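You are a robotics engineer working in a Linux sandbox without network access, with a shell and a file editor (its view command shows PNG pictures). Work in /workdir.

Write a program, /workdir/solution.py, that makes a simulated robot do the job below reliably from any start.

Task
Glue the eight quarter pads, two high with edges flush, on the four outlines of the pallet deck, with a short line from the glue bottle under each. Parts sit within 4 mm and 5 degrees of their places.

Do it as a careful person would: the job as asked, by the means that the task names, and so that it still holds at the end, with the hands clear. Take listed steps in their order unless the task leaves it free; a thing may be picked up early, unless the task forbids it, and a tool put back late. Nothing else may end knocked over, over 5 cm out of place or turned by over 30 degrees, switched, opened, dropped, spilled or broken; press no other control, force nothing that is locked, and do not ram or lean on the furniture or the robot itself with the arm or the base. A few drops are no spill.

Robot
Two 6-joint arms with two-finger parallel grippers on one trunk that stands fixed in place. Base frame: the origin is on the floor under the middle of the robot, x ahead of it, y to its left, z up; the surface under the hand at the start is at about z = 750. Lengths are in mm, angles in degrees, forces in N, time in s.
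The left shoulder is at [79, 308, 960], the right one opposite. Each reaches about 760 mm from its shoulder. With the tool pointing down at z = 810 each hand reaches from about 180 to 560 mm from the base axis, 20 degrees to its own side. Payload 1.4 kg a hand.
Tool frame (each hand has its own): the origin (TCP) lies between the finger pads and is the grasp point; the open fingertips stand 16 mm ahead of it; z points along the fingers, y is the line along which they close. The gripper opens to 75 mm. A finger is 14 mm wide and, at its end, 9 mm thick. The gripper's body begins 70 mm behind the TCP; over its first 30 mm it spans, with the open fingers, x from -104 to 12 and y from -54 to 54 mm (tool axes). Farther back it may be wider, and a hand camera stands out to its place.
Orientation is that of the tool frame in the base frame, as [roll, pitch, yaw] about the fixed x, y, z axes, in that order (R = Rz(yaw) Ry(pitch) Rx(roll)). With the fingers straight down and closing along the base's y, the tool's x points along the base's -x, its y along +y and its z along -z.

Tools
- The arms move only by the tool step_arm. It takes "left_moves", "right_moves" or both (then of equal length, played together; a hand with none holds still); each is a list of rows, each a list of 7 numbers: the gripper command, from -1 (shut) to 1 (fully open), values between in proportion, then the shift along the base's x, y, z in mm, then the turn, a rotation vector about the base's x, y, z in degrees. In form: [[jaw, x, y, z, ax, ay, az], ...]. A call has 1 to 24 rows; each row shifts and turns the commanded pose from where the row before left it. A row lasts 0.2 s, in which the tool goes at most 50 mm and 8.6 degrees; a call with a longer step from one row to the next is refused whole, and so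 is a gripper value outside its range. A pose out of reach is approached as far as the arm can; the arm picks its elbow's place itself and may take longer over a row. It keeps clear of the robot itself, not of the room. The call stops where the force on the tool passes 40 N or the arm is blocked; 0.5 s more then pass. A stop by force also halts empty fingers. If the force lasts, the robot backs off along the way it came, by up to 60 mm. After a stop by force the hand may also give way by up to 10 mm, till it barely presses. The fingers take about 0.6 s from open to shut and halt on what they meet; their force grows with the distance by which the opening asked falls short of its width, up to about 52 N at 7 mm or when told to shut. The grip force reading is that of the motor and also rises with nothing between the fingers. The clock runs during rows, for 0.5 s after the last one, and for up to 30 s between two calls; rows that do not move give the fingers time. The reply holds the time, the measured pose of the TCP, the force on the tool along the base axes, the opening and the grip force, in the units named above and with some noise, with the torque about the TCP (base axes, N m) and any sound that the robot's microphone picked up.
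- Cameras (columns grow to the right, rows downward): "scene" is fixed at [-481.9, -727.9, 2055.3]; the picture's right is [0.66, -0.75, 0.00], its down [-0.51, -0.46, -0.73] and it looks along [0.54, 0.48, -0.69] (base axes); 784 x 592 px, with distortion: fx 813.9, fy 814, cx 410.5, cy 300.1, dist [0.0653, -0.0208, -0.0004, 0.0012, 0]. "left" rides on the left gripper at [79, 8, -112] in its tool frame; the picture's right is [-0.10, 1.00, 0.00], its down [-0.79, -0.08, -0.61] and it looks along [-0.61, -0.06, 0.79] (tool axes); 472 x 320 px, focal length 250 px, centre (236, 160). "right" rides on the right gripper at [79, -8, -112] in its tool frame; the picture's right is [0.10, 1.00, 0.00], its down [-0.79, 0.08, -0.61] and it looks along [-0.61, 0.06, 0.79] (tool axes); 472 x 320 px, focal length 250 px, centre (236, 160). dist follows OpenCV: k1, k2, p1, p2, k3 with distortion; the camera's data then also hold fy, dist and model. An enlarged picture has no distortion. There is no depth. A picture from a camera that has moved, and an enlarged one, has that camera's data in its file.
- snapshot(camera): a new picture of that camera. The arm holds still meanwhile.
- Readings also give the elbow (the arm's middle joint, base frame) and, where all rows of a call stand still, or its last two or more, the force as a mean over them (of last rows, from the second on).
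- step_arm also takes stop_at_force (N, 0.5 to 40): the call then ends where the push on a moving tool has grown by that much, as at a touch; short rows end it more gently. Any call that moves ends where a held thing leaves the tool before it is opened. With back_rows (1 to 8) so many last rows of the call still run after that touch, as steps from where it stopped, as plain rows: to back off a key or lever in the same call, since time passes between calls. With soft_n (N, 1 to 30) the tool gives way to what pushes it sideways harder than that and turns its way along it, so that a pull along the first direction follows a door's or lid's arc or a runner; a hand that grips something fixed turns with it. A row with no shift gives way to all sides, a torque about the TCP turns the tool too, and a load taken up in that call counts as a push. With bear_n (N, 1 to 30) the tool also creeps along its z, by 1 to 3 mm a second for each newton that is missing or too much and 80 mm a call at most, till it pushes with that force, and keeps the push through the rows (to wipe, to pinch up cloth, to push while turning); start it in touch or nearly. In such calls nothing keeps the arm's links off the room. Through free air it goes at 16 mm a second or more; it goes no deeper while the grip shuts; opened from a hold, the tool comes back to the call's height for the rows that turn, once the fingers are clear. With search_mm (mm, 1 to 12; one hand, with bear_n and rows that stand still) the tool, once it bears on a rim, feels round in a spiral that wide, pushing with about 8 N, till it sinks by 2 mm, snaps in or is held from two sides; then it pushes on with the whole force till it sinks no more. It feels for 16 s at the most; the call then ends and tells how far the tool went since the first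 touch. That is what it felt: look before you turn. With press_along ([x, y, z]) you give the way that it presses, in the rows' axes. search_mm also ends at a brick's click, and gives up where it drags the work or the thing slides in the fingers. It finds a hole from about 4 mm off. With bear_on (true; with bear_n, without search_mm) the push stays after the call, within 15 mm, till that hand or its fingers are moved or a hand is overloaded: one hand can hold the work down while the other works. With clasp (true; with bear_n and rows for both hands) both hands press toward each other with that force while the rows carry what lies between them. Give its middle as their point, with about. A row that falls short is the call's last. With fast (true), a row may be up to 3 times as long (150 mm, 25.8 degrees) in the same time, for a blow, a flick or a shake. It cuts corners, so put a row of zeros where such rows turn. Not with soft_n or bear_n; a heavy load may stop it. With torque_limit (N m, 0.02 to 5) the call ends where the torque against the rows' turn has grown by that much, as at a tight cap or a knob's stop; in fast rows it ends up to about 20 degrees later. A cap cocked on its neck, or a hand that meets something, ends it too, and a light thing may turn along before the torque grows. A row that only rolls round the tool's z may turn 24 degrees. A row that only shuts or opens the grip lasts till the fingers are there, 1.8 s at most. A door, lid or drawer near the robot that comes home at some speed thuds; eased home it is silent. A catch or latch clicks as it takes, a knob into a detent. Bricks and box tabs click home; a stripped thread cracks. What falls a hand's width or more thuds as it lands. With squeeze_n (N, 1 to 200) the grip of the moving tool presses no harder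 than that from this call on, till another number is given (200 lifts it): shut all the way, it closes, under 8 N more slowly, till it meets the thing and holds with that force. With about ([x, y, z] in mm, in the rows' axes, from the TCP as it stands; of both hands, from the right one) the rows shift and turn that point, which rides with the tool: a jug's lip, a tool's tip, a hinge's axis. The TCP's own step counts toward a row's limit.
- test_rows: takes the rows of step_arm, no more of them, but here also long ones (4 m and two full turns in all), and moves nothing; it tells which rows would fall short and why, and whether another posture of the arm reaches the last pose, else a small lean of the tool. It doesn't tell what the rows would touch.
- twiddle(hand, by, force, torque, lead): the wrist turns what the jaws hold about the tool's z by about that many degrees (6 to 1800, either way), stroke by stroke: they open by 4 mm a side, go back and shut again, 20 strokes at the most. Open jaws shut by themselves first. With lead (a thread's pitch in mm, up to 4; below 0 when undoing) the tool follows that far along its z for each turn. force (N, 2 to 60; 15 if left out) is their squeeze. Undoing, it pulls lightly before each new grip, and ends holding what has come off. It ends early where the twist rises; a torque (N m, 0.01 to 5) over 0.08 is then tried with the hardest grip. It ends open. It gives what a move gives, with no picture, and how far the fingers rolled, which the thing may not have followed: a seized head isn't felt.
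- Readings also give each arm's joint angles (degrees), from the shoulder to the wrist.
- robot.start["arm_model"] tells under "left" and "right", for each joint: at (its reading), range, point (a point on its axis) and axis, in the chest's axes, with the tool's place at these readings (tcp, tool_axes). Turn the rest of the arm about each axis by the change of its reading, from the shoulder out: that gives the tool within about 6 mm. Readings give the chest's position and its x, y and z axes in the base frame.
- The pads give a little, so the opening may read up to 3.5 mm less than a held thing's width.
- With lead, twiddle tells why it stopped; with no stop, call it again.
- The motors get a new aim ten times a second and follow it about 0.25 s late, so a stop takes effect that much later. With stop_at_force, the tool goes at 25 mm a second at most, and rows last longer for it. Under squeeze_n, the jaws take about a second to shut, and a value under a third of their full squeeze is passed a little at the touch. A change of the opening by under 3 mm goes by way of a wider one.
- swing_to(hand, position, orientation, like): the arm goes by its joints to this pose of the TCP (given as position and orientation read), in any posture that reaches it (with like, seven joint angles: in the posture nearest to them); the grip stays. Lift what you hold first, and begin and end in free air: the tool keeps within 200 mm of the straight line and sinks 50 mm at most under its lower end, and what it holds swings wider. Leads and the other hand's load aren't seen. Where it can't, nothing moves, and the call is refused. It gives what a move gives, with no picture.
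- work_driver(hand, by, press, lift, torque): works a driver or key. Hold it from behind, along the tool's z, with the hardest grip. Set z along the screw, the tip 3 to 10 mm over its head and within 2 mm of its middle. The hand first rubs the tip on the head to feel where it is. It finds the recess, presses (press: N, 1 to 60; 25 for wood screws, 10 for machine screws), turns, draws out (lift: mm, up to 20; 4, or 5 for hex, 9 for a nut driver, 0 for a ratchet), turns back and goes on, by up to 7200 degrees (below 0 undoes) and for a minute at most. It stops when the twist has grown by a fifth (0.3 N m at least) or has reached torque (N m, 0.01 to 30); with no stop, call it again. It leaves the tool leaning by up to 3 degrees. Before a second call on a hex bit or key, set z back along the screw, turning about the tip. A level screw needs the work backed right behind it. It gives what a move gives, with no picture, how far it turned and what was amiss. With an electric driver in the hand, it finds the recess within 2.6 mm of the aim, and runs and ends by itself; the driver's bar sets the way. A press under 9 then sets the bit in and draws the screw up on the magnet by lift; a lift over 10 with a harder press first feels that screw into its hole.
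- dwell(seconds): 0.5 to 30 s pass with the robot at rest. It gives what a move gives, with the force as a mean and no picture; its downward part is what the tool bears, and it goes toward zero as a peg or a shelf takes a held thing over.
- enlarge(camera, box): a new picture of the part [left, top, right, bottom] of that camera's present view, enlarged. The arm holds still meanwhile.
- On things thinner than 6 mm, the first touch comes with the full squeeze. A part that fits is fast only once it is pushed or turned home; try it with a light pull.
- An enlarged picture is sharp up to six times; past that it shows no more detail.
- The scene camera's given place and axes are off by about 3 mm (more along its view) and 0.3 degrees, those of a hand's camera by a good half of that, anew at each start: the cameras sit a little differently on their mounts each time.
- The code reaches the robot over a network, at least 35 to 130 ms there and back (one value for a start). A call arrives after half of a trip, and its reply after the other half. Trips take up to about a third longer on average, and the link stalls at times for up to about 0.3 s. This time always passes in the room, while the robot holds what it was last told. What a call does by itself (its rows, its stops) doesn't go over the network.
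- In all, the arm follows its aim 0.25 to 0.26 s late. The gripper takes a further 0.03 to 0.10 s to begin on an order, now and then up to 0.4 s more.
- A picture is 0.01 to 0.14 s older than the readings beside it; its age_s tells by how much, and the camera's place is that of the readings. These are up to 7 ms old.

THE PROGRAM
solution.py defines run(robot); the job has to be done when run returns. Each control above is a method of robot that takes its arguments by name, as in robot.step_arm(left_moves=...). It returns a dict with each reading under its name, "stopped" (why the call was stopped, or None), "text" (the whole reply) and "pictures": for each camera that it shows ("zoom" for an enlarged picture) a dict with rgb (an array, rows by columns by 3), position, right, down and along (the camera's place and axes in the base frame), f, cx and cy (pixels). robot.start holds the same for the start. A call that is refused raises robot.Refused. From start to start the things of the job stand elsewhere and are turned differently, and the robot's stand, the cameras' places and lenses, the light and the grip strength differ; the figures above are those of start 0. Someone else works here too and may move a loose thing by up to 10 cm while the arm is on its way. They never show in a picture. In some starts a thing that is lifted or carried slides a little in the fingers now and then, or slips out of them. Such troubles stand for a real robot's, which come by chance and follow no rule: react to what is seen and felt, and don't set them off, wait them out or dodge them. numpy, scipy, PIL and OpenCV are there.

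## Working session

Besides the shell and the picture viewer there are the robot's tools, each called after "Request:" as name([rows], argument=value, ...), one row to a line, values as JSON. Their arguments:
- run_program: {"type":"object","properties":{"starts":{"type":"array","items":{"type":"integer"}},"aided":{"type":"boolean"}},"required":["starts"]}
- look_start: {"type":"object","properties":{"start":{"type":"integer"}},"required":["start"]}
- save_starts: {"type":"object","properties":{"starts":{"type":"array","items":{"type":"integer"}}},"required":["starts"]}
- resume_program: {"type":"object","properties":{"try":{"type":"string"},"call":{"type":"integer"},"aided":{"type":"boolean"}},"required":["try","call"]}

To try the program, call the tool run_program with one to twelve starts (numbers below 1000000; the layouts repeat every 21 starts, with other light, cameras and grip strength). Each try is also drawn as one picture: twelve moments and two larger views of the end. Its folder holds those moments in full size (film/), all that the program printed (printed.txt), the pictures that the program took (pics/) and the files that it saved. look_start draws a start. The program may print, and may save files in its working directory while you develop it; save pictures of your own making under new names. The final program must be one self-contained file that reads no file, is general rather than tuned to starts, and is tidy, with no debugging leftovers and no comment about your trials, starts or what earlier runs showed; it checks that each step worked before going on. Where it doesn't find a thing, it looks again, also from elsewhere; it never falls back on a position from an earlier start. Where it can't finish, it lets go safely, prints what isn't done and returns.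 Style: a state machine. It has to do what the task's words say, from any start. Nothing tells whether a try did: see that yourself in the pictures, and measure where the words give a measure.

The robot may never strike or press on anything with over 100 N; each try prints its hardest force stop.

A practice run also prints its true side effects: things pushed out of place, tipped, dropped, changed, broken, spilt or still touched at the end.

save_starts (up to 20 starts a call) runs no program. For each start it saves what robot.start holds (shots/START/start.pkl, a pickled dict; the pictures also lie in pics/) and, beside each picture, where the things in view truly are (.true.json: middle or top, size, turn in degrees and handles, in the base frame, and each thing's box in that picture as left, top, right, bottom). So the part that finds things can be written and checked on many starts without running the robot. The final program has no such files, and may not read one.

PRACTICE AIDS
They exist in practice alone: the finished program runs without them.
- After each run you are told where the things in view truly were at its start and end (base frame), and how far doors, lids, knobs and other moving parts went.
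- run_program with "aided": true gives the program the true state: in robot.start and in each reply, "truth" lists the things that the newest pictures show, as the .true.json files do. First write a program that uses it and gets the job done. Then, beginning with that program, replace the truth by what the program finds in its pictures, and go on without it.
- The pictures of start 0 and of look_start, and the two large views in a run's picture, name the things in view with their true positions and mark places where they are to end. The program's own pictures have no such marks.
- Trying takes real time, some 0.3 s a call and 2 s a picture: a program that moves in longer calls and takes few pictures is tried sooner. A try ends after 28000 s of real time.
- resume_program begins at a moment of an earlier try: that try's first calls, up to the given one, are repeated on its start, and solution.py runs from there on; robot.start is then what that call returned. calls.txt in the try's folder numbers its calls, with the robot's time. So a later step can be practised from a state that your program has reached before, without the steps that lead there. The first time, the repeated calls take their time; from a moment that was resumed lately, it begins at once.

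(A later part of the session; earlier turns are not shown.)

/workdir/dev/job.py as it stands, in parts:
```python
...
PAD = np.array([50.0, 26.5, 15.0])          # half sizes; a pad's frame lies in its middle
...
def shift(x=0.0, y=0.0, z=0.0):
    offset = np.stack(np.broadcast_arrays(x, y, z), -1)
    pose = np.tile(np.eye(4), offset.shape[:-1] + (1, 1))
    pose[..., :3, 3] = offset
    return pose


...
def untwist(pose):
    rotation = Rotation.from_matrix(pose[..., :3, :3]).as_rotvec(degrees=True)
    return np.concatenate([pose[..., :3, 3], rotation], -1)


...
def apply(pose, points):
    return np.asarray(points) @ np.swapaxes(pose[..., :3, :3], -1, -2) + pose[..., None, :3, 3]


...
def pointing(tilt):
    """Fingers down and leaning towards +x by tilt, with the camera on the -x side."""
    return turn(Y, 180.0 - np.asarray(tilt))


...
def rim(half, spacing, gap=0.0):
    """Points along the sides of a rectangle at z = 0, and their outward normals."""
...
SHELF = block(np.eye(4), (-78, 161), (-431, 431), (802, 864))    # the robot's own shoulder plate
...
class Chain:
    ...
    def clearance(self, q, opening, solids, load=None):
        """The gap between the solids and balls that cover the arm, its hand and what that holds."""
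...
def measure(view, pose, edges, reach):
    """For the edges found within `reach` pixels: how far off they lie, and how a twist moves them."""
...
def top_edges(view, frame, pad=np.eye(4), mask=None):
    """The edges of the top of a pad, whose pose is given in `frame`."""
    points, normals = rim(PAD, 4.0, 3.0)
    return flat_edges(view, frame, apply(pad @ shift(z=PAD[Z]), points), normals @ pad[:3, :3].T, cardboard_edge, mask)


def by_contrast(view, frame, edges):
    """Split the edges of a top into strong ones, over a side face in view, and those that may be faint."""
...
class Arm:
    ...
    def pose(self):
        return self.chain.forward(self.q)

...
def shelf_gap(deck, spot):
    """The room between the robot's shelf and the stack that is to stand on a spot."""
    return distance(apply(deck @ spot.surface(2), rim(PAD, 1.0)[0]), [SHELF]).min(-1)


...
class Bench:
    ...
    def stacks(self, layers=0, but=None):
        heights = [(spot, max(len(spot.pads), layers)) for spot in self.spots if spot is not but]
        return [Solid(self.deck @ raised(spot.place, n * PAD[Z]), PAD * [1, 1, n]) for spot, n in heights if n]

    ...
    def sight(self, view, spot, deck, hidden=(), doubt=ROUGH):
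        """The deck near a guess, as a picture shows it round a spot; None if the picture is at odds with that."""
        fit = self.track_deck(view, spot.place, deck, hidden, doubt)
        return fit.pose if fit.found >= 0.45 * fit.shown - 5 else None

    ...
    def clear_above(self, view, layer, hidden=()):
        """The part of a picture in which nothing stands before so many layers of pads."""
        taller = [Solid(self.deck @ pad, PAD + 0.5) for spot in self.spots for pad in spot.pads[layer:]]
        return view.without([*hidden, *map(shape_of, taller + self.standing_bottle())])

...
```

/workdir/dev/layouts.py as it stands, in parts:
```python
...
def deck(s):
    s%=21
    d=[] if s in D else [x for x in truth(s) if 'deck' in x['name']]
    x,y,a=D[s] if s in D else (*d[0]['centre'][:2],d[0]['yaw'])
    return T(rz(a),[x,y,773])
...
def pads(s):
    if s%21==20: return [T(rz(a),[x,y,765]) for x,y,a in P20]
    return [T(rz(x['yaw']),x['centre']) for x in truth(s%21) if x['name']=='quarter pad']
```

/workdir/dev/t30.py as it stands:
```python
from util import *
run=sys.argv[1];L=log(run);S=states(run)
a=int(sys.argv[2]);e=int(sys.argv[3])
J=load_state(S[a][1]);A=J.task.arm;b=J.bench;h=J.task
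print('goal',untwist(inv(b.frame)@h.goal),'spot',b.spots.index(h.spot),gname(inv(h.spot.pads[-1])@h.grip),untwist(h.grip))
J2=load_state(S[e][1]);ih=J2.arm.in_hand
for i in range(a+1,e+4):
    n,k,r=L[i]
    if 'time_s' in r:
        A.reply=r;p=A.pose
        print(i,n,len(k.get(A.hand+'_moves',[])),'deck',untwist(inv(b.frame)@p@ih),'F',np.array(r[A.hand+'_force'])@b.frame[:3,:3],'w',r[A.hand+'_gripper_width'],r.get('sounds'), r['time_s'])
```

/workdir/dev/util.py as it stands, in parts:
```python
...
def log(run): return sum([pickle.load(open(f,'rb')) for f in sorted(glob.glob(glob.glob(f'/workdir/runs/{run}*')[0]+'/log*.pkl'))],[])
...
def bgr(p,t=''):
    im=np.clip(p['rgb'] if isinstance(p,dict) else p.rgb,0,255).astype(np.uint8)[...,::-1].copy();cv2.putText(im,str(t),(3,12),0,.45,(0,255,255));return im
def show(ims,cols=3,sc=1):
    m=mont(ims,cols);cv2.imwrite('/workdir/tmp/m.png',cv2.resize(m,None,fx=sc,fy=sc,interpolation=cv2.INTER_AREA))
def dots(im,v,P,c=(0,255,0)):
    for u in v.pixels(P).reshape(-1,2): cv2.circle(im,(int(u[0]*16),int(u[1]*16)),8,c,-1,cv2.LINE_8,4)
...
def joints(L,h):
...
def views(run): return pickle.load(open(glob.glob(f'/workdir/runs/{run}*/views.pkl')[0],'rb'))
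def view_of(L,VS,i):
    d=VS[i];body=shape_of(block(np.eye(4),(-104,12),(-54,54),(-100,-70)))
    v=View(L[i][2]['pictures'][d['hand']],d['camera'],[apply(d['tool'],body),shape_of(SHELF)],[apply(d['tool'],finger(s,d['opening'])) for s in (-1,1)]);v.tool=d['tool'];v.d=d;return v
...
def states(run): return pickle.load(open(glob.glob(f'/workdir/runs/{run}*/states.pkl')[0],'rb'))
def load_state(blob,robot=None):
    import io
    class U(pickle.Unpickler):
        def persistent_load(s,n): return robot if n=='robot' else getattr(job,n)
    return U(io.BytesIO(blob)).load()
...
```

Request:
run_program(starts=[49,70,72])

```text
start 49: the program ran to its end; ended at 854 s after 479 calls; force stops 0; side effects: none; picture: runs/036_start49/film.png
truly, at the start (base frame, mm): quarter pad middle [422.0, 112.0, 765.0], turned 148.0 degrees; quarter pad middle [48.0, 481.0, 765.0], turned 149.0 degrees; quarter pad middle [593.0, 127.0, 765.0], turned -141.0 degrees; quarter pad middle [104.0, 554.0, 765.0], turned -39.0 degrees; quarter pad middle [553.0, 241.0, 765.0], turned -36.0 degrees; quarter pad middle [260.0, 598.0, 765.0], turned 7.0 degrees; quarter pad middle [560.0, 526.0, 765.0], turned -37.0 degrees; quarter pad middle [385.0, 554.0, 765.0], turned -138.0 degrees; corner post middle [74.0, 766.0, 821.0], turned -135.0 degrees; pallet deck middle [315.0, 343.0, 765.0], turned -45.0 degrees; long wall middle [-42.0, 743.0, 808.0], turned -45.0 degrees; long wall middle [-65.0, 720.0, 808.0], turned -45.0 degrees; corner post middle [31.0, 810.0, 821.0], turned 135.0 degrees; white divider middle [-88.0, 697.0, 800.0], turned -45.0 degrees; short wall middle [-112.0, 673.0, 808.0], turned -45.0 degrees; short wall middle [-135.0, 650.0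, 808.0], turned -45.0 degrees
truly, at the end (base frame, mm): quarter pad middle [349.0, 253.0, 792.0], turned 130.0 degrees; quarter pad middle [350.0, 251.0, 823.0], turned -50.0 degrees; quarter pad middle [330.0, 467.0, 830.0], turned 130.0 degrees; quarter pad middle [331.0, 467.0, 800.0], turned 130.0 degrees; quarter pad middle [445.0, 332.0, 800.0], turned -50.0 degrees; quarter pad middle [238.0, 385.0, 791.0], turned -50.0 degrees; quarter pad middle [235.0, 388.0, 822.0], turned -50.0 degrees; quarter pad middle [443.0, 330.0, 830.0], turned 130.0 degrees; pallet deck middle [341.0, 360.0, 773.0], turned -50.0 degrees; corner post middle [74.0, 766.0, 821.0], turned -135.0 degrees; foam-tipped glue bottle middle [505.0, 404.0, 839.0], turned -52.0 degrees; leaflet middle [409.0, 780.0, 883.0], turned -47.0 degrees; long wall middle [-42.0, 743.0, 808.0], turned -45.0 degrees; long wall middle [-65.0, 720.0, 808.0], turned -45.0 degrees; corner post middle [31.0, 810.0, 821.0], turned 135.0 degrees; white divider middle [-88.0, 697.0, 800.0], turned -45.0 degrees
check_pad: the pad isn't to be seen where it was laid
check_pad: the pad isn't to be seen where it was laid
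All eight pads are glued on.
cpu 41 time 854

start 70: the program ran to its end; ended at 755 s after 428 calls; force stops 0; side effects: none; picture: runs/036_start70/film.png
truly, at the start (base frame, mm): quarter pad middle [422.0, 112.0, 765.0], turned 148.0 degrees; quarter pad middle [48.0, 481.0, 765.0], turned 149.0 degrees; quarter pad middle [593.0, 127.0, 765.0], turned -141.0 degrees; quarter pad middle [104.0, 554.0, 765.0], turned -39.0 degrees; quarter pad middle [553.0, 241.0, 765.0], turned -36.0 degrees; quarter pad middle [260.0, 598.0, 765.0], turned 7.0 degrees; quarter pad middle [560.0, 526.0, 765.0], turned -37.0 degrees; quarter pad middle [385.0, 554.0, 765.0], turned -138.0 degrees; corner post middle [74.0, 766.0, 821.0], turned -135.0 degrees; pallet deck middle [315.0, 343.0, 765.0], turned -45.0 degrees; long wall middle [-42.0, 743.0, 808.0], turned -45.0 degrees; long wall middle [-65.0, 720.0, 808.0], turned -45.0 degrees; corner post middle [31.0, 810.0, 821.0], turned 135.0 degrees; white divider middle [-88.0, 697.0, 800.0], turned -45.0 degrees; short wall middle [-112.0, 673.0, 808.0], turned -45.0 degrees; leaflet middle [409.0, 780.0, 883.0], turned -47.0 degrees
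truly, at the end (base frame, mm): quarter pad middle [352.0, 256.0, 792.0], turned 130.0 degrees; quarter pad middle [237.0, 392.0, 791.0], turned -50.0 degrees; quarter pad middle [332.0, 470.0, 831.0], turned 130.0 degrees; quarter pad middle [333.0, 470.0, 800.0], turned 129.0 degrees; quarter pad middle [445.0, 333.0, 831.0], turned -50.0 degrees; quarter pad middle [350.0, 255.0, 822.0], turned -50.0 degrees; quarter pad middle [236.0, 390.0, 821.0], turned -50.0 degrees; quarter pad middle [447.0, 335.0, 801.0], turned 130.0 degrees; pallet deck middle [344.0, 364.0, 773.0], turned -50.0 degrees; corner post middle [74.0, 766.0, 821.0], turned -135.0 degrees; foam-tipped glue bottle middle [504.0, 404.0, 839.0], turned -44.0 degrees; leaflet middle [409.0, 780.0, 883.0], turned -47.0 degrees; long wall middle [-42.0, 743.0, 808.0], turned -45.0 degrees; long wall middle [-65.0, 720.0, 808.0], turned -45.0 degrees; corner post middle [31.0, 810.0, 821.0], turned 135.0 degrees; white divider middle [-88.0, 697.0, 800.0], turned -45.0 degrees
check_pad: the pad isn't to be seen where it was laid
All eight pads are glued on.
cpu 37 time 755

start 72: the program ran to its end; ended at 862 s after 498 calls; force stops 0; side effects: none; picture: runs/036_start72/film.png
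truly, at the start (base frame, mm): quarter pad middle [374.0, 134.0, 765.0], turned 170.0 degrees; quarter pad middle [39.0, 506.0, 765.0], turned -167.0 degrees; quarter pad middle [493.0, 167.0, 765.0], turned -32.0 degrees; quarter pad middle [93.0, 613.0, 765.0], turned -58.0 degrees; quarter pad middle [528.0, 245.0, 765.0], turned -45.0 degrees; quarter pad middle [316.0, 593.0, 765.0], turned -61.0 degrees; quarter pad middle [564.0, 532.0, 765.0], turned 23.0 degrees; quarter pad middle [156.0, 717.0, 765.0], turned -41.0 degrees; pallet deck middle [279.0, 378.0, 765.0], turned -45.0 degrees; foam-tipped glue bottle middle [470.0, 442.0, 839.0], turned -45.0 degrees; leaflet middle [359.0, 812.0, 883.0], turned -36.0 degrees
truly, at the end (base frame, mm): quarter pad middle [313.0, 509.0, 801.0], turned -51.0 degrees; quarter pad middle [327.0, 295.0, 792.0], turned 128.0 degrees; quarter pad middle [423.0, 372.0, 802.0], turned -51.0 degrees; quarter pad middle [326.0, 293.0, 822.0], turned 128.0 degrees; quarter pad middle [216.0, 431.0, 822.0], turned -51.0 degrees; quarter pad middle [310.0, 508.0, 831.0], turned -51.0 degrees; quarter pad middle [217.0, 432.0, 792.0], turned 129.0 degrees; quarter pad middle [422.0, 369.0, 832.0], turned 128.0 degrees; pallet deck middle [321.0, 403.0, 774.0], turned -51.0 degrees; foam-tipped glue bottle middle [469.0, 442.0, 839.0], turned -45.0 degrees; leaflet middle [359.0, 812.0, 883.0], turned -36.0 degrees; corner post middle [39.0, 802.0, 821.0], turned -135.0 degrees; long wall middle [-77.0, 779.0, 808.0], turned -45.0 degrees; long wall middle [-100.0, 755.0, 808.0], turned -45.0 degrees; corner post middle [-4.0, 845.0, 821.0], turned 135.0 degrees; white divider middle [-124.0, 732.0, 800.0], turned -45.0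 degrees
lower_pad: the hand bears on something
All eight pads are glued on.
cpu 41 time 862
```

```bash
cd /workdir; cat tmp/last.sh; ls runs/036_start72; sed -n '/haul_deck/,$p' runs/036_start72/trace.txt | grep -v hand | head -60; for s in 49 70; do grep -A6 haul_deck runs/036_start$s/trace.txt; grep -B6 '!!' runs/036_start$s/trace.txt; done
```

```text
#!/bin/bash
# montage of the newest run's pictures: last.sh cols [first]
d=$(ls -d /workdir/runs/* | tail -1)
python3 - "$d" "$1" "${2:-1}" "${3:-9999}" <<'P'
import sys,glob,cv2,os
sys.path.insert(0,'/workdir/tmp');from mont import mont
ims=[]
for f in sorted(glob.glob(sys.argv[1]+'/pics/*.png'),key=lambda f:int(os.path.basename(f).split('_')[0])):
    if int(sys.argv[3])<=int(os.path.basename(f).split('_')[0])<=int(sys.argv[4]):
        i=cv2.imread(f);s=320/i.shape[0];i=cv2.resize(i,None,fx=s,fy=s,interpolation=cv2.INTER_AREA);cv2.putText(i,os.path.basename(f),(3,12),0,.4,(0,255,255));ims.append(i)
cv2.imwrite('/workdir/tmp/m.png',mont(ims,int(sys.argv[2])))
P
calls.txt
film
film.png
log.pkl
log0200.pkl
log0400.pkl
pics
printed.txt
solution.py
states.pkl
trace.txt
views.pkl
 509.3 #304 == haul_deck left
 517.2 #307   sight [-1.1  1.5  0.1  0.   0.1  0. ] 104 106 err 
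 544.4 #321 == locate_deck left
 555.2 #326   deck True [ 7.03 46.05 31.24  4.63 -0.28 -6.2 ] 258 260
 558.3 #328   deck True [ 7.04 45.64 31.01  4.56 -0.27 -6.27] 242 243
 566.2 #331   deck True [ 7.51 46.1  30.87  4.56 -0.2  -6.24] 172 190
 566.2 #331 == pick left [562. 532.] t28 b34 r0 y-0 -> [191. 642.] 84
 579.9 #338 == set_down left
 593.5 #346 == take_bottle left
 604.0 #352 == draw_lines left
 622.9 #359 == return_bottle left
 634.3 #367 == inspect_glue left
 638.3 #369   sight [ 1.  -0.5  0.4 -0.   0.1  0. ] 210 215 err 
 638.3 #369   glue 46 375
 638.3 #369 == pick left [190. 640.] t-10 b-20 r0 y-0 -> 2 37
 649.3 #376 == gauge_pad left
 649.3 #377 == bring_pad left
 658.5 #380   sight [ 1.6 -0.1  0.1  0.  -0.  -0.1] 73 77 err [-2.44  2.93 44.2  -0.54 -0.   -0.28]
 660.9 #382   sight [ 1.4 -0.2  0.2  0.  -0.  -0.2] 58 64 err [ 3.49  6.87  8.82  2.13 -0.94  0.16]
 662.0 #383 == lower_pad left
 669.8 #392   sight [ 1.4 -4.5  0.1  0.  -0.  -0.2] 33 59 err [ 3.68  7.2   3.59 -2.24 -0.39 -0.36]
 673.8 #396 == recover left
 677.5 #398 == set_down left
 691.7 #406 == pick left [102. 554.] t-20 b12 r0 y-0 -> 2 47
 701.5 #413 == gauge_pad left
 701.5 #414 == bring_pad left
 710.7 #417   sight [ 3.7 -1.4  0.  -0.   0.  -0.2] 79 79 err [-4.15  3.48 43.11 -0.47 -0.27 -0.1 ]
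 713.2 #419   sight [ 2.7 -1.   0.1 -0.   0.  -0.1] 93 100 err [ 3.3   5.53  7.25  2.15 -0.69  0.25]
 715.3 #421 == lower_pad left
 717.3 #424   sight [ 2.4 -1.5  0.1 -0.  -0.   0. ] 74 79 err [ 1.06  2.34  1.92  0.76  0.35 -0.11]
 719.7 #427   sight [ 1.4 -2.1  0.1 -0.  -0.   0.1] 76 77 err [ 0.61  2.09  0.23  0.15  1.   -0.06]
 720.9 #428 == lower_pad left
 721.8 #430   sight [ 2.2  0.3  0.2 -0.   0.  -0. ] 70 71 err [ 0.42  0.35  2.77  0.37  0.89 -0.19]
 724.1 #433   sight [ 2.1 -0.3  0.2 -0.   0.  -0. ] 69 69 err [-0.04 -0.5   0.28 -0.18  1.02 -0.13]
 724.1 #433 == fix_pad left
 737.3 #438 laid 2 [-0.04 -0.5  15.    0.    0.   -0.13]
 737.3 #438 == check_pad left
 737.3 #439   sight [ 2.1 -1.2  0.4 -0.1 -0.  -0.3] 124 130 err 
 743.6 #442   sight [ 2.5  0.5  0.2 -0.  -0.  -0.2] 218 220 err 
 743.6 #442 == take_bottle left
 754.8 #448 == draw_lines left
 772.2 #454 == return_bottle left
 784.4 #463 == inspect_glue left
 787.7 #465   sight [ 3.9  0.5  0.4 -0.2  0.1 -0.2] 142 157 err 
 787.7 #465   glue 41 321
 787.7 #465 == pick left [530. 246.] t10 b-20 r0 y-0 -> 2 49
 799.7 #472 == gauge_pad left
 799.7 #473 == bring_pad left
 804.5 #475   sight [ 3.9 -0.1  0.2  0.  -0.  -0. ] 56 60 err [-4.02  3.61 44.16 -0.27 -0.13 -0.23]
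 806.8 #477   sight [ 4.  -0.3  0.2  0.  -0.  -0. ] 48 52 err [ 1.2   7.45  8.23  2.77 -0.35  0.31]
 807.9 #478 == lower_pad left
 809.9 #481   sight [ 3.9  0.   0.2  0.  -0.   0. ] 37 52 err [-0.09  1.01  2.66  0.59 -0.09  0.36]
 812.2 #484   sight [ 3.9 -0.4  0.2  0.  -0.   0. ] 34 35 err [ 0.13  0.62  0.49 -0.04 -0.03  0.13]
 812.2 #484 == fix_pad left
 825.6 #489 laid 2 [ 0.13  0.62 45.    0.    0.    0.13]
 825.6 #489 == check_pad left
 825.6 #490   sight [ 3.3 -0.8  0.2  0.1 -0.1 -0. ] 76 79 err 
 834.8 #493   sight [ 3.3  0.9 -0.3 -0.1 -0.  -0.3] 106 120 err 
 842.5 #496   sight [ 3.2  0.3  1.   0.2 -0.1 -0.1] 230 240 err 
 540.7 #303 == haul_deck left
 546.3 #305   sight [-0.5  1.2  0.7  0.2  0.1  0. ] 103 125 err 
 565.0 #315 == locate_deck left
 571.7 #319   deck True [ 7.28 34.67 31.32  4.22 -0.57 -4.85] 265 275
 580.8 #322   deck True [ 7.28 33.95 30.51  4.29 -0.49 -4.96] 192 206
 584.5 #324   deck True [ 7.88 33.88 31.39  4.26 -0.45 -4.91] 279 296
 584.5 #324 == take_bottle left
 514.6 #289 laid 3 [ 0.44  1.63 45.    0.    0.    0.02]
 514.6 #289 == check_pad left
 514.6 #290   sight [-0.2 -0.1  0.7 -0.1  0.   0. ] 50 50 err 
 518.4 #292   sight [ 1.3  0.5 -0.3 -0.   0.  -0.1] 187 190 err 
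 527.1 #295   sight [ 0.  -0.1  0.4 -0.1  0.  -0.1] 214 232 err 
 527.1 #295   glue 0 0
 527.1 #295 !! trouble the pad isn't to be seen where it was laid
--
 694.2 #398 laid 2 [-0.21  0.93 15.    0.    0.    0.13]
 694.2 #398 == check_pad left
 694.2 #399   sight [-0.4 -3.3  0.2 -0.2 -0.1 -0.3] 90 131 err 
 703.9 #402   sight [-1.1 -3.3  0.6 -0.2 -0.  -0. ] 93 144 err 
 714.1 #405   sight [-1.5 -2.5 -0.1 -0.1  0.  -0.3] 200 217 err 
 714.1 #405   glue 0 0
 714.1 #405 !! trouble the pad isn't to be seen where it was laid
 464.1 #277 == haul_deck left
 467.1 #279   sight [-0.8  1.6  0.4  0.3  0.2 -0. ] 128 132 err 
 484.9 #289 == locate_deck left
 493.8 #293   deck True [ 6.99 34.56 30.3   3.68 -0.32 -4.96] 198 214
 502.3 #296   deck True [ 7.68 34.69 31.08  3.92 -0.28 -5.07] 233 241
 510.5 #299   deck True [ 7.02 34.48 31.38  4.09 -0.46 -5.02] 274 289
 510.5 #299 == take_bottle left
 606.3 #352 laid 2 [-1.34 -0.88 15.    0.    0.    0.13]
 606.3 #352 == check_pad left
 606.3 #353   sight [-1.2  0.2  0.2 -0.1  0.1 -0.2] 111 143 err 
 615.8 #356   sight [ 0.4 -0.3  0.1 -0.1  0.  -0.3] 125 135 err 
 625.9 #359   sight [-1.1  0.4 -0.  -0.2  0.1 -0.2] 198 208 err 
 625.9 #359   glue 0 0
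 625.9 #359 !! trouble the pad isn't to be seen where it was laid
```

```bash
cd /workdir/dev; cat > t28.py <<'E'
from util import *
run=sys.argv[1];L=log(run);S=states(run);k0=int(sys.argv[2])
J=load_state(S[k0][1]);A=J.arm;b=J.bench;h=A.hand
print('deck',untwist(b.deck),'gap',shelf_gap(b.deck,b.spots[2]))
ims=[]
for i in range(int(sys.argv[3]),int(sys.argv[4])):
    n,k,r=L[i]
    if 'time_s' in r:
        A.reply=r;p=A.pose
        print(i,n,len(k.get(h+'_moves',[])),'pose',untwist(inv(b.deck)@p@inv(pointing(0))).round(1),'F',r[h+'_force'],'M',r[h+'_moment'],'cl',[round(float(A.chain.clearance(A.q,53,[s])),1) for s in [SHELF]+b.stacks()])
        F=np.array(r[h+'_force']);M=np.array(r[h+'_moment'])*1000
        if norm(F)>9:
            Ft=p[:3,:3].T@F;Mt=p[:3,:3].T@M;print('   tool F',Ft,'closest pt',np.cross(Ft,Mt)/norm(Ft)**2)
    else: ims.append(bgr(r['pictures'][h],i))
show(ims,3)
E
python t28.py 036_start72 383 378 397
```

```text
deck [318.03 405.05 780.87   4.28  -1.98 -51.02] gap 13.295406665122023
378 step_arm 24 pose [-93.6 -41.6 177.3  -0.9   6.2  71.8] F [-0.4, -0.1, -0.5] M [0.02, -0.08, 0.06] cl [20.5, 20.5, 20.5, 20.5]
379 step_arm 14 pose [-67.6 -58.4  63.3  -0.6  10.    0.7] F [0.1, -0.2, 1.8] M [-0.11, -0.01, 0.03] cl [29.0, 56.0, 55.3, 34.3]
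381 step_arm 8 pose [-60.9 -54.7  28.3   2.    9.1   1.1] F [-0.4, 1.1, 4.3] M [-0.47, -0.14, -0.05] cl [26.0, 46.2, 40.5, -0.4]
383 step_arm 2 pose [-61.4 -54.2  28.4   2.1   9.1   1.2] F [-0.5, -0.9, 3.2] M [-0.29, -0.09, -0.06] cl [26.0, 45.8, 39.9, -0.4]
384 step_arm 2 pose [-61.1 -54.4  27.8   1.9   9.1   1.2] F [-4.1, -0.4, 10.5] M [-1.09, -0.4, -0.17] cl [26.2, 45.7, 39.9, -0.9]
   tool F [  4.    -2.17 -10.32] closest pt [-91.37 -34.38 -28.17]
385 step_arm 2 pose [-60.7 -55.   27.    0.9   9.2   0.8] F [-4.9, 1.0, 16.2] M [-1.74, -0.73, -0.19] cl [26.9, 45.0, 38.8, -1.5]
   tool F [  6.48  -1.57 -15.59] closest pt [-99.01 -31.59 -37.97]
386 step_arm 2 pose [-60.7 -54.8  26.2   0.3   9.4   0.6] F [-3.2, 0.9, 21.6] M [-2.27, -0.86, -0.13] cl [27.6, 44.1, 37.3, -2.2]
   tool F [  6.22  -0.04 -20.95] closest pt [-100.92  -35.13  -29.92]
387 step_arm 2 pose [-60.8 -56.5  25.   -0.9   9.3   0.4] F [-4.1, 2.2, 24.8] M [-2.55, -1.01, -0.11] cl [27.3, 44.1, 36.2, -2.6]
   tool F [  8.29  -0.15 -23.83] closest pt [-97.81 -32.38 -33.83]
388 step_arm 2 pose [-60.8 -57.6  23.5  -1.3   9.4   0.4] F [-3.4, 1.8, 27.7] M [-2.72, -1.11, -0.1] cl [26.8, 44.4, 35.5, -2.7]
   tool F [  8.03   0.14 -26.79] closest pt [-96.1  -30.68 -28.97]
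389 step_arm 2 pose [-60.7 -57.9  23.2  -1.7   9.5   0.4] F [-4.2, 1.2, 29.2] M [-2.84, -1.24, -0.13] cl [27.1, 44.0, 34.8, -2.8]
   tool F [  8.4   -1.01 -28.29] closest pt [-96.96 -28.39 -27.77]
390 step_arm 2 pose [-60.5 -58.1  23.1  -2.2   9.7   0.3] F [-5.5, 1.8, 32.5] M [-3.16, -1.45, -0.21] cl [27.7, 43.5, 34.1, -3.1]
   tool F [ 10.29  -1.74 -31.32] closest pt [-97.12 -26.85 -30.43]
391 step_arm 2 pose [-60.6 -58.6  22.8  -2.3   9.7   0.2] F [-4.1, 1.8, 32.8] M [-3.31, -1.47, -0.23] cl [27.3, 43.5, 34.3, -2.9]
   tool F [  9.46  -0.71 -31.71] closest pt [-101.4   -29.16  -29.6 ]
393 step_arm 2 pose [-61.5 -61.   22.3  -3.4  10.    0.2] F [-1.8, 1.5, 33.4] M [-3.3, -1.47, -0.16] cl [26.3, 42.9, 34.0, -2.2]
   tool F [  8.06   0.23 -32.5 ] closest pt [-100.98  -28.79  -25.25]
394 step_arm 2 pose [-61.4 -60.6  22.4  -3.3   9.9   0.2] F [-2.2, 0.3, 31.6] M [-3.05, -1.41, -0.15] cl [26.6, 42.8, 33.8, -2.4]
   tool F [  7.08  -0.82 -30.86] closest pt [-100.27  -26.81  -22.3 ]
395 step_arm 2 pose [-61.5 -60.9  22.4  -3.4  10.    0.2] F [-1.8, 0.1, 29.9] M [-2.91, -1.33, -0.14] cl [26.4, 42.9, 33.9, -2.3]
   tool F [  6.39  -0.73 -29.26] closest pt [-101.08  -27.47  -21.4 ]
396 step_arm 2 pose [-61.4 -61.1  22.3  -3.4  10.    0.1] F [-2.3, 1.1, 31.0] M [-3.11, -1.33, -0.11] cl [26.2, 43.0, 34.2, -2.3]
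   tool F [  7.65  -0.46 -30.14] closest pt [-101.37  -30.3   -25.27]
```

View /workdir/runs/036_start72/film.png

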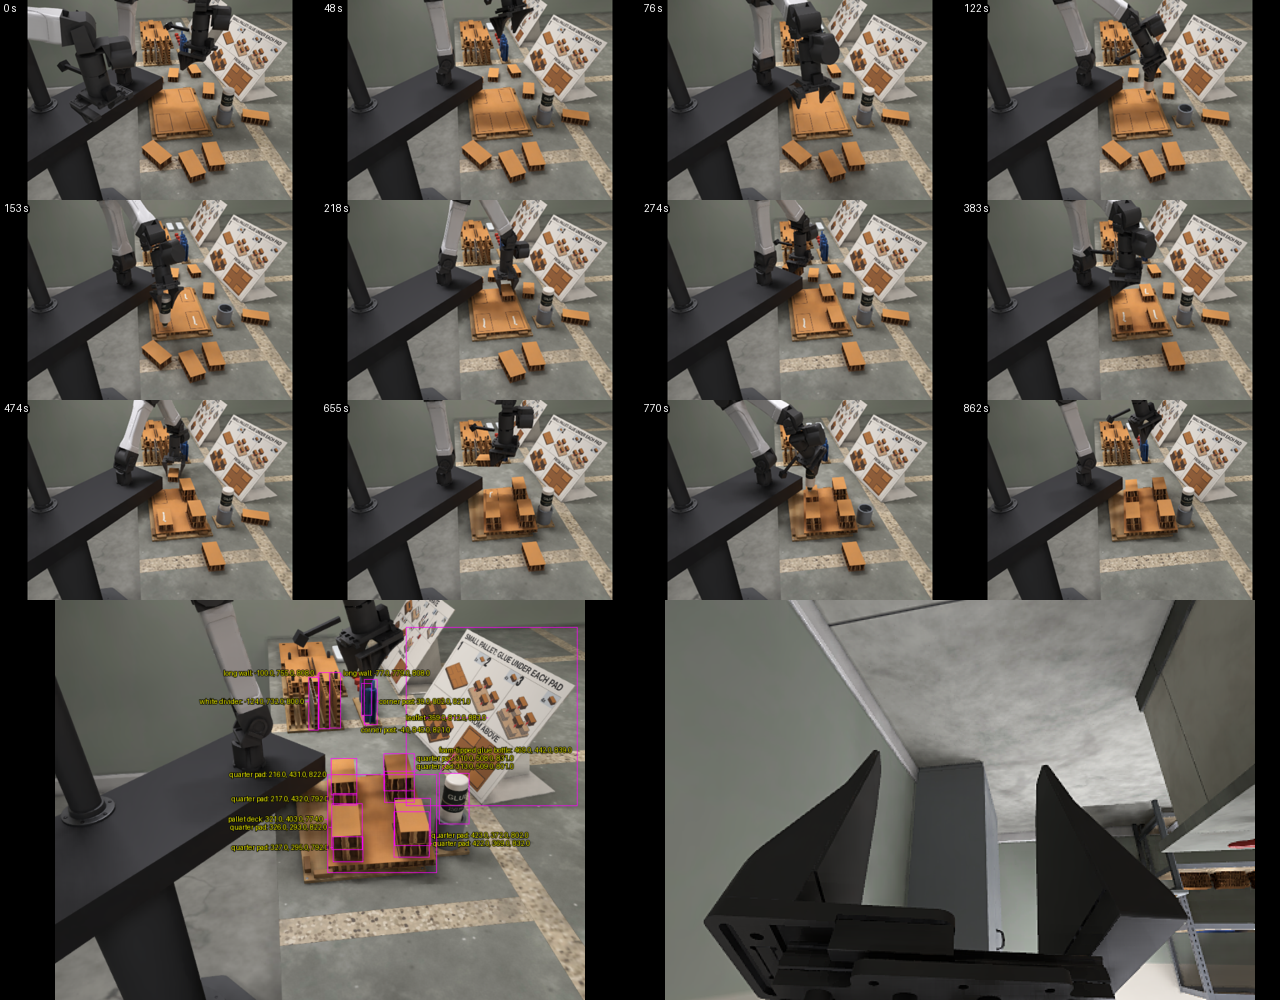

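```bash
cd /workdir/dev; cat > t31.py <<'E'
from util import *
import os
rows=[]
for d in sorted(glob.glob('../runs/031*')+glob.glob('../runs/036*')):
    run=os.path.basename(d);L=log(run);S=states(run);keys=sorted(S)
    Jt={h:{i:(a,q) for i,a,q,r in joints(L,h)} for h in ('left','right')}
    for a,b in zip(keys,keys[1:]):
        if S[a][0]=='lower_pad':
            J=load_state(S[a][1]);h=J.arm.hand
            calls=[i for i in range(a+1,b+1) if L[i][0]=='step_arm']
            snaps_=[i for i in range(a+1,b+1) if L[i][0]=='snapshot']
            for i in calls:
                if len(L[i][1][h+'_moves'])==2 and (len(snaps_)<2 or i<snaps_[-1]):
                    rows.append((run,i,L[i][2][h+'_force'][2],norm(L[i][2][h+'_force']),Jt[h][i][0][-1]-Jt[h][i][1]))
F=np.array([r[2:4] for r in rows]);print(len(F),np.percentile(F,[1,50,90,97,99],axis=0))
for r in rows:
    if r[3]>8.5: print(r[0],r[1],r[2],round(r[3],1),r[4].round(1))
E
python t31.py
```

```text
548 [[-1.8   0.33]
 [ 0.4   2.03]
 [ 2.    5.4 ]
 [ 6.36  8.14]
 [29.57 29.75]]
031_start58 380 -0.5 10.1 [-0.   0.8 -0.6  0.1 -0.3 -0. ]
031_start59 517 -1.2 9.6 [ 0.2 -1.1  0.1  0.1 -0.4  0.2]
031_start63 161 6.3 9.4 [-0.   2.   0.7  1.2  2.8 -0.4]
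031_start63 173 2.7 9.0 [-0.3  0.7  1.5  1.6  4.5 -0.5]
036_start72 384 10.5 11.3 [ 0.1  1.9  0.2 -1.7  0.4 -0.2]
036_start72 385 16.2 17.0 [ 0.1  2.6  0.9 -2.7  0.7  0.2]
036_start72 386 21.6 21.9 [ 0.2  3.3  1.4 -3.3  1.3  0.4]
036_start72 387 24.8 25.2 [ 0.4  3.8  1.9 -3.6  2.   0.7]
036_start72 388 27.7 28.0 [ 0.4  4.2  1.9 -4.   2.5  0.7]
036_start72 389 29.2 29.5 [ 0.4  4.4  2.3 -4.5  3.1  0.7]
036_start72 390 32.5 33.0 [ 0.4  4.4  2.7 -5.1  3.8  0.7]
036_start72 391 32.8 33.1 [ 0.4  4.9  2.6 -5.2  4.4  0.8]
036_start72 393 33.4 33.5 [ 0.5  4.7  3.1 -5.   4.8  0.8]
036_start72 394 31.6 31.7 [ 0.5  4.2  3.1 -4.6  5.   0.8]
036_start72 395 29.9 30.0 [ 0.5  4.2  3.1 -4.4  5.3  0.8]
036_start72 396 31.0 31.1 [ 0.4  4.2  3.  -4.1  5.5  0.9]
```

```bash
cd /workdir/dev; python t30.py 036_start72 304 321 | cut -c1-130; cat > t32.py <<'E'
from util import *
ims=[]
for run,calls in (('036_start72',(326,328,331)),):
    L=log(run);VS=views(run)
    for i in [k for k in sorted(VS)[:8:3]]+list(calls): ims.append(bgr(view_of(L,VS,i),i))
show(ims,3)
E
python t32.py
```

```text
goal [ 9.51 41.59 30.63  4.4  -0.21 -5.54] spot 0 0/12 [ -76.39   61.15   51.   -180.      0.25    0.  ]
305 step_arm 24 deck [  4.37 -17.69  79.88   0.18   0.06  -7.7 ] F [0.86 2.83 1.2 ] w 68.1 None 516.0
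306 step_arm 3 deck [ 0.67 -2.43 79.71  0.19  0.16  0.1 ] F [-0.21  1.2   0.5 ] w 68.1 None 517.2
308 step_arm 5 deck [ 0.84  0.72 53.59 -0.03 -0.02  0.  ] F [0.21 0.49 1.8 ] w 68.1 None 519.0
309 step_arm 3 deck [ 1.14 -0.74 55.57  0.16 -0.14  0.  ] F [ 0.79  2.47 -0.3 ] w 68.1 None 520.1
310 step_arm 7 deck [ 0.54  0.94 23.02  0.15 -0.14  0.  ] F [-0.07  0.07  0.9 ] w 68.1 None 522.1
311 step_arm 2 deck [ 0.06 -0.79 22.44 -0.13 -0.01 -0.  ] F [0.   0.42 2.8 ] w 52.0 None 523.8
312 step_arm 13 deck [ 2.42 -1.08 41.48  8.07 -0.35 -0.07] F [-0.34  2.9  -2.3 ] w 52.0 None 527.0
313 step_arm 3 deck [ 0.83 -4.26 37.63  7.16 -0.46  0.03] F [ 1.7  -0.01  0.3 ] w 52.0 None 528.2
314 step_arm 14 deck [12.14 38.97 38.47  7.11 -0.28 -5.6 ] F [-0.51 -3.89 -1.9 ] w 52.0 None 531.5
315 step_arm 3 deck [ 9.61 42.33 38.75  7.56 -0.55 -5.48] F [ 1.62 -3.19 -1.1 ] w 52.0 None 532.7
316 step_arm 3 deck [11.83 38.06 39.34  7.19 -0.4  -5.59] F [-0.41  2.97 -1.7 ] w 52.0 None 533.9
317 step_arm 3 deck [ 9.11 40.78 39.16  7.38 -0.44 -5.69] F [ 0.06 -1.77 -0.4 ] w 52.0 None 535.1
318 step_arm 9 deck [10.43 34.25 30.66  3.31 -0.32 -6.04] F [-0.79 -4.31  2.  ] w 52.0 None 537.5
319 step_arm 8 deck [10.7  35.96 31.69  2.11 -0.33 -5.76] F [-0.08 -3.18  2.3 ] w 52.0 None 539.6
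320 step_arm 9 deck [10.64 36.96 32.48  1.31 -0.31 -5.77] F [ 0.33 -6.01  3.2 ] w 52.0 None 542.0
321 step_arm 9 deck [11.19 42.52 32.57  1.41 -0.32 -5.57] F [-1.57 -3.81  1.9 ] w 52.0 None 544.4
322 step_arm 2 deck [11.2  49.65 31.17  2.81 -0.23 -5.65] F [-0.86 -2.26  0.4 ] w 68.1 None 545.6
323 step_arm 6 deck [10.79 49.57 84.34  2.94 -0.05 -5.65] F [-0.99  0.43 -2.1 ] w 68.1 None 547.3
324 step_arm 24 deck [-116.81   95.51  132.07  -13.28   11.15 -173.69] F [ 0.43  1.41 -0.1 ] w 68.1 None 552.8
```

View /workdir/tmp/m.png

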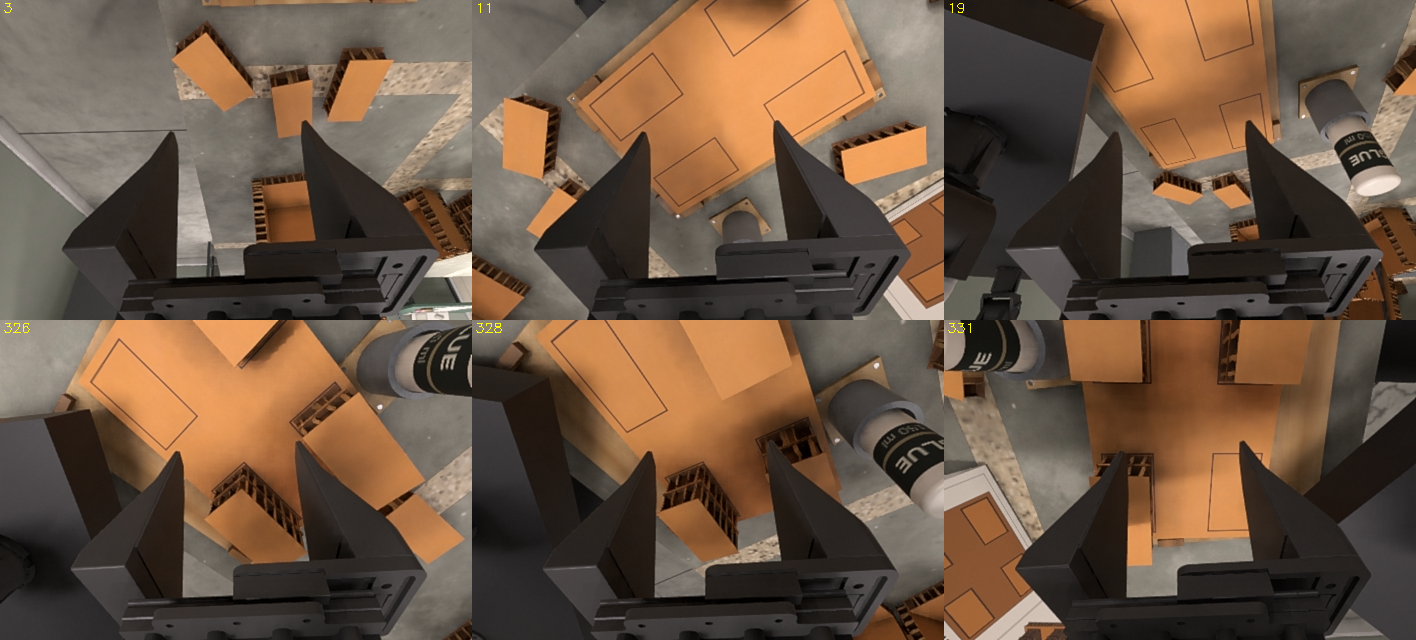

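```bash
cd /workdir/dev; cat > t33.py <<'E'
from util import *
ims=[]
for run,k0,calls in (('036_start49',289,(290,292,295)),('036_start49',398,(399,402,405)),('036_start70',352,(353,356,359))):
    L=log(run);VS=views(run);J=load_state(states(run)[k0][1]);b=J.bench;spot=J.task.spot
    for i in calls:
        v=view_of(L,VS,i);im=bgr(v,i);deck=b.sight(v,spot,b.deck);pose=deck@spot.pads[-1];mask=b.clear_above(v,len(spot.pads))
        e=by_contrast(v,pose,top_edges(v,pose,mask=mask))[0]
        print(i,len(e.points),apply(inv(pose),[v.eye]).round(),measure(v,pose,e,7)[0].round(1) if len(e.points) else '')
        dots(im,v,apply(pose@shift(z=15),rim(PAD,12)[0]),(255,0,0))
        if len(e.points): dots(im,v,apply(pose,e.points))
        ims.append(im)
show(ims,3)
E
python t33.py
```

```text
290 0 [[-57.   5. 172.]] 
292 0 [[-11.  43. 284.]] 
295 0 [[ 38. -29. 280.]] 
399 0 [[-100.    9.  124.]] 
402 0 [[ 46.  32. 277.]] 
405 0 [[-28.  56. 280.]] 
353 0 [[-54.   9. 174.]] 
356 0 [[ 46.  29. 279.]] 
359 0 [[-26.  54. 279.]] 
```

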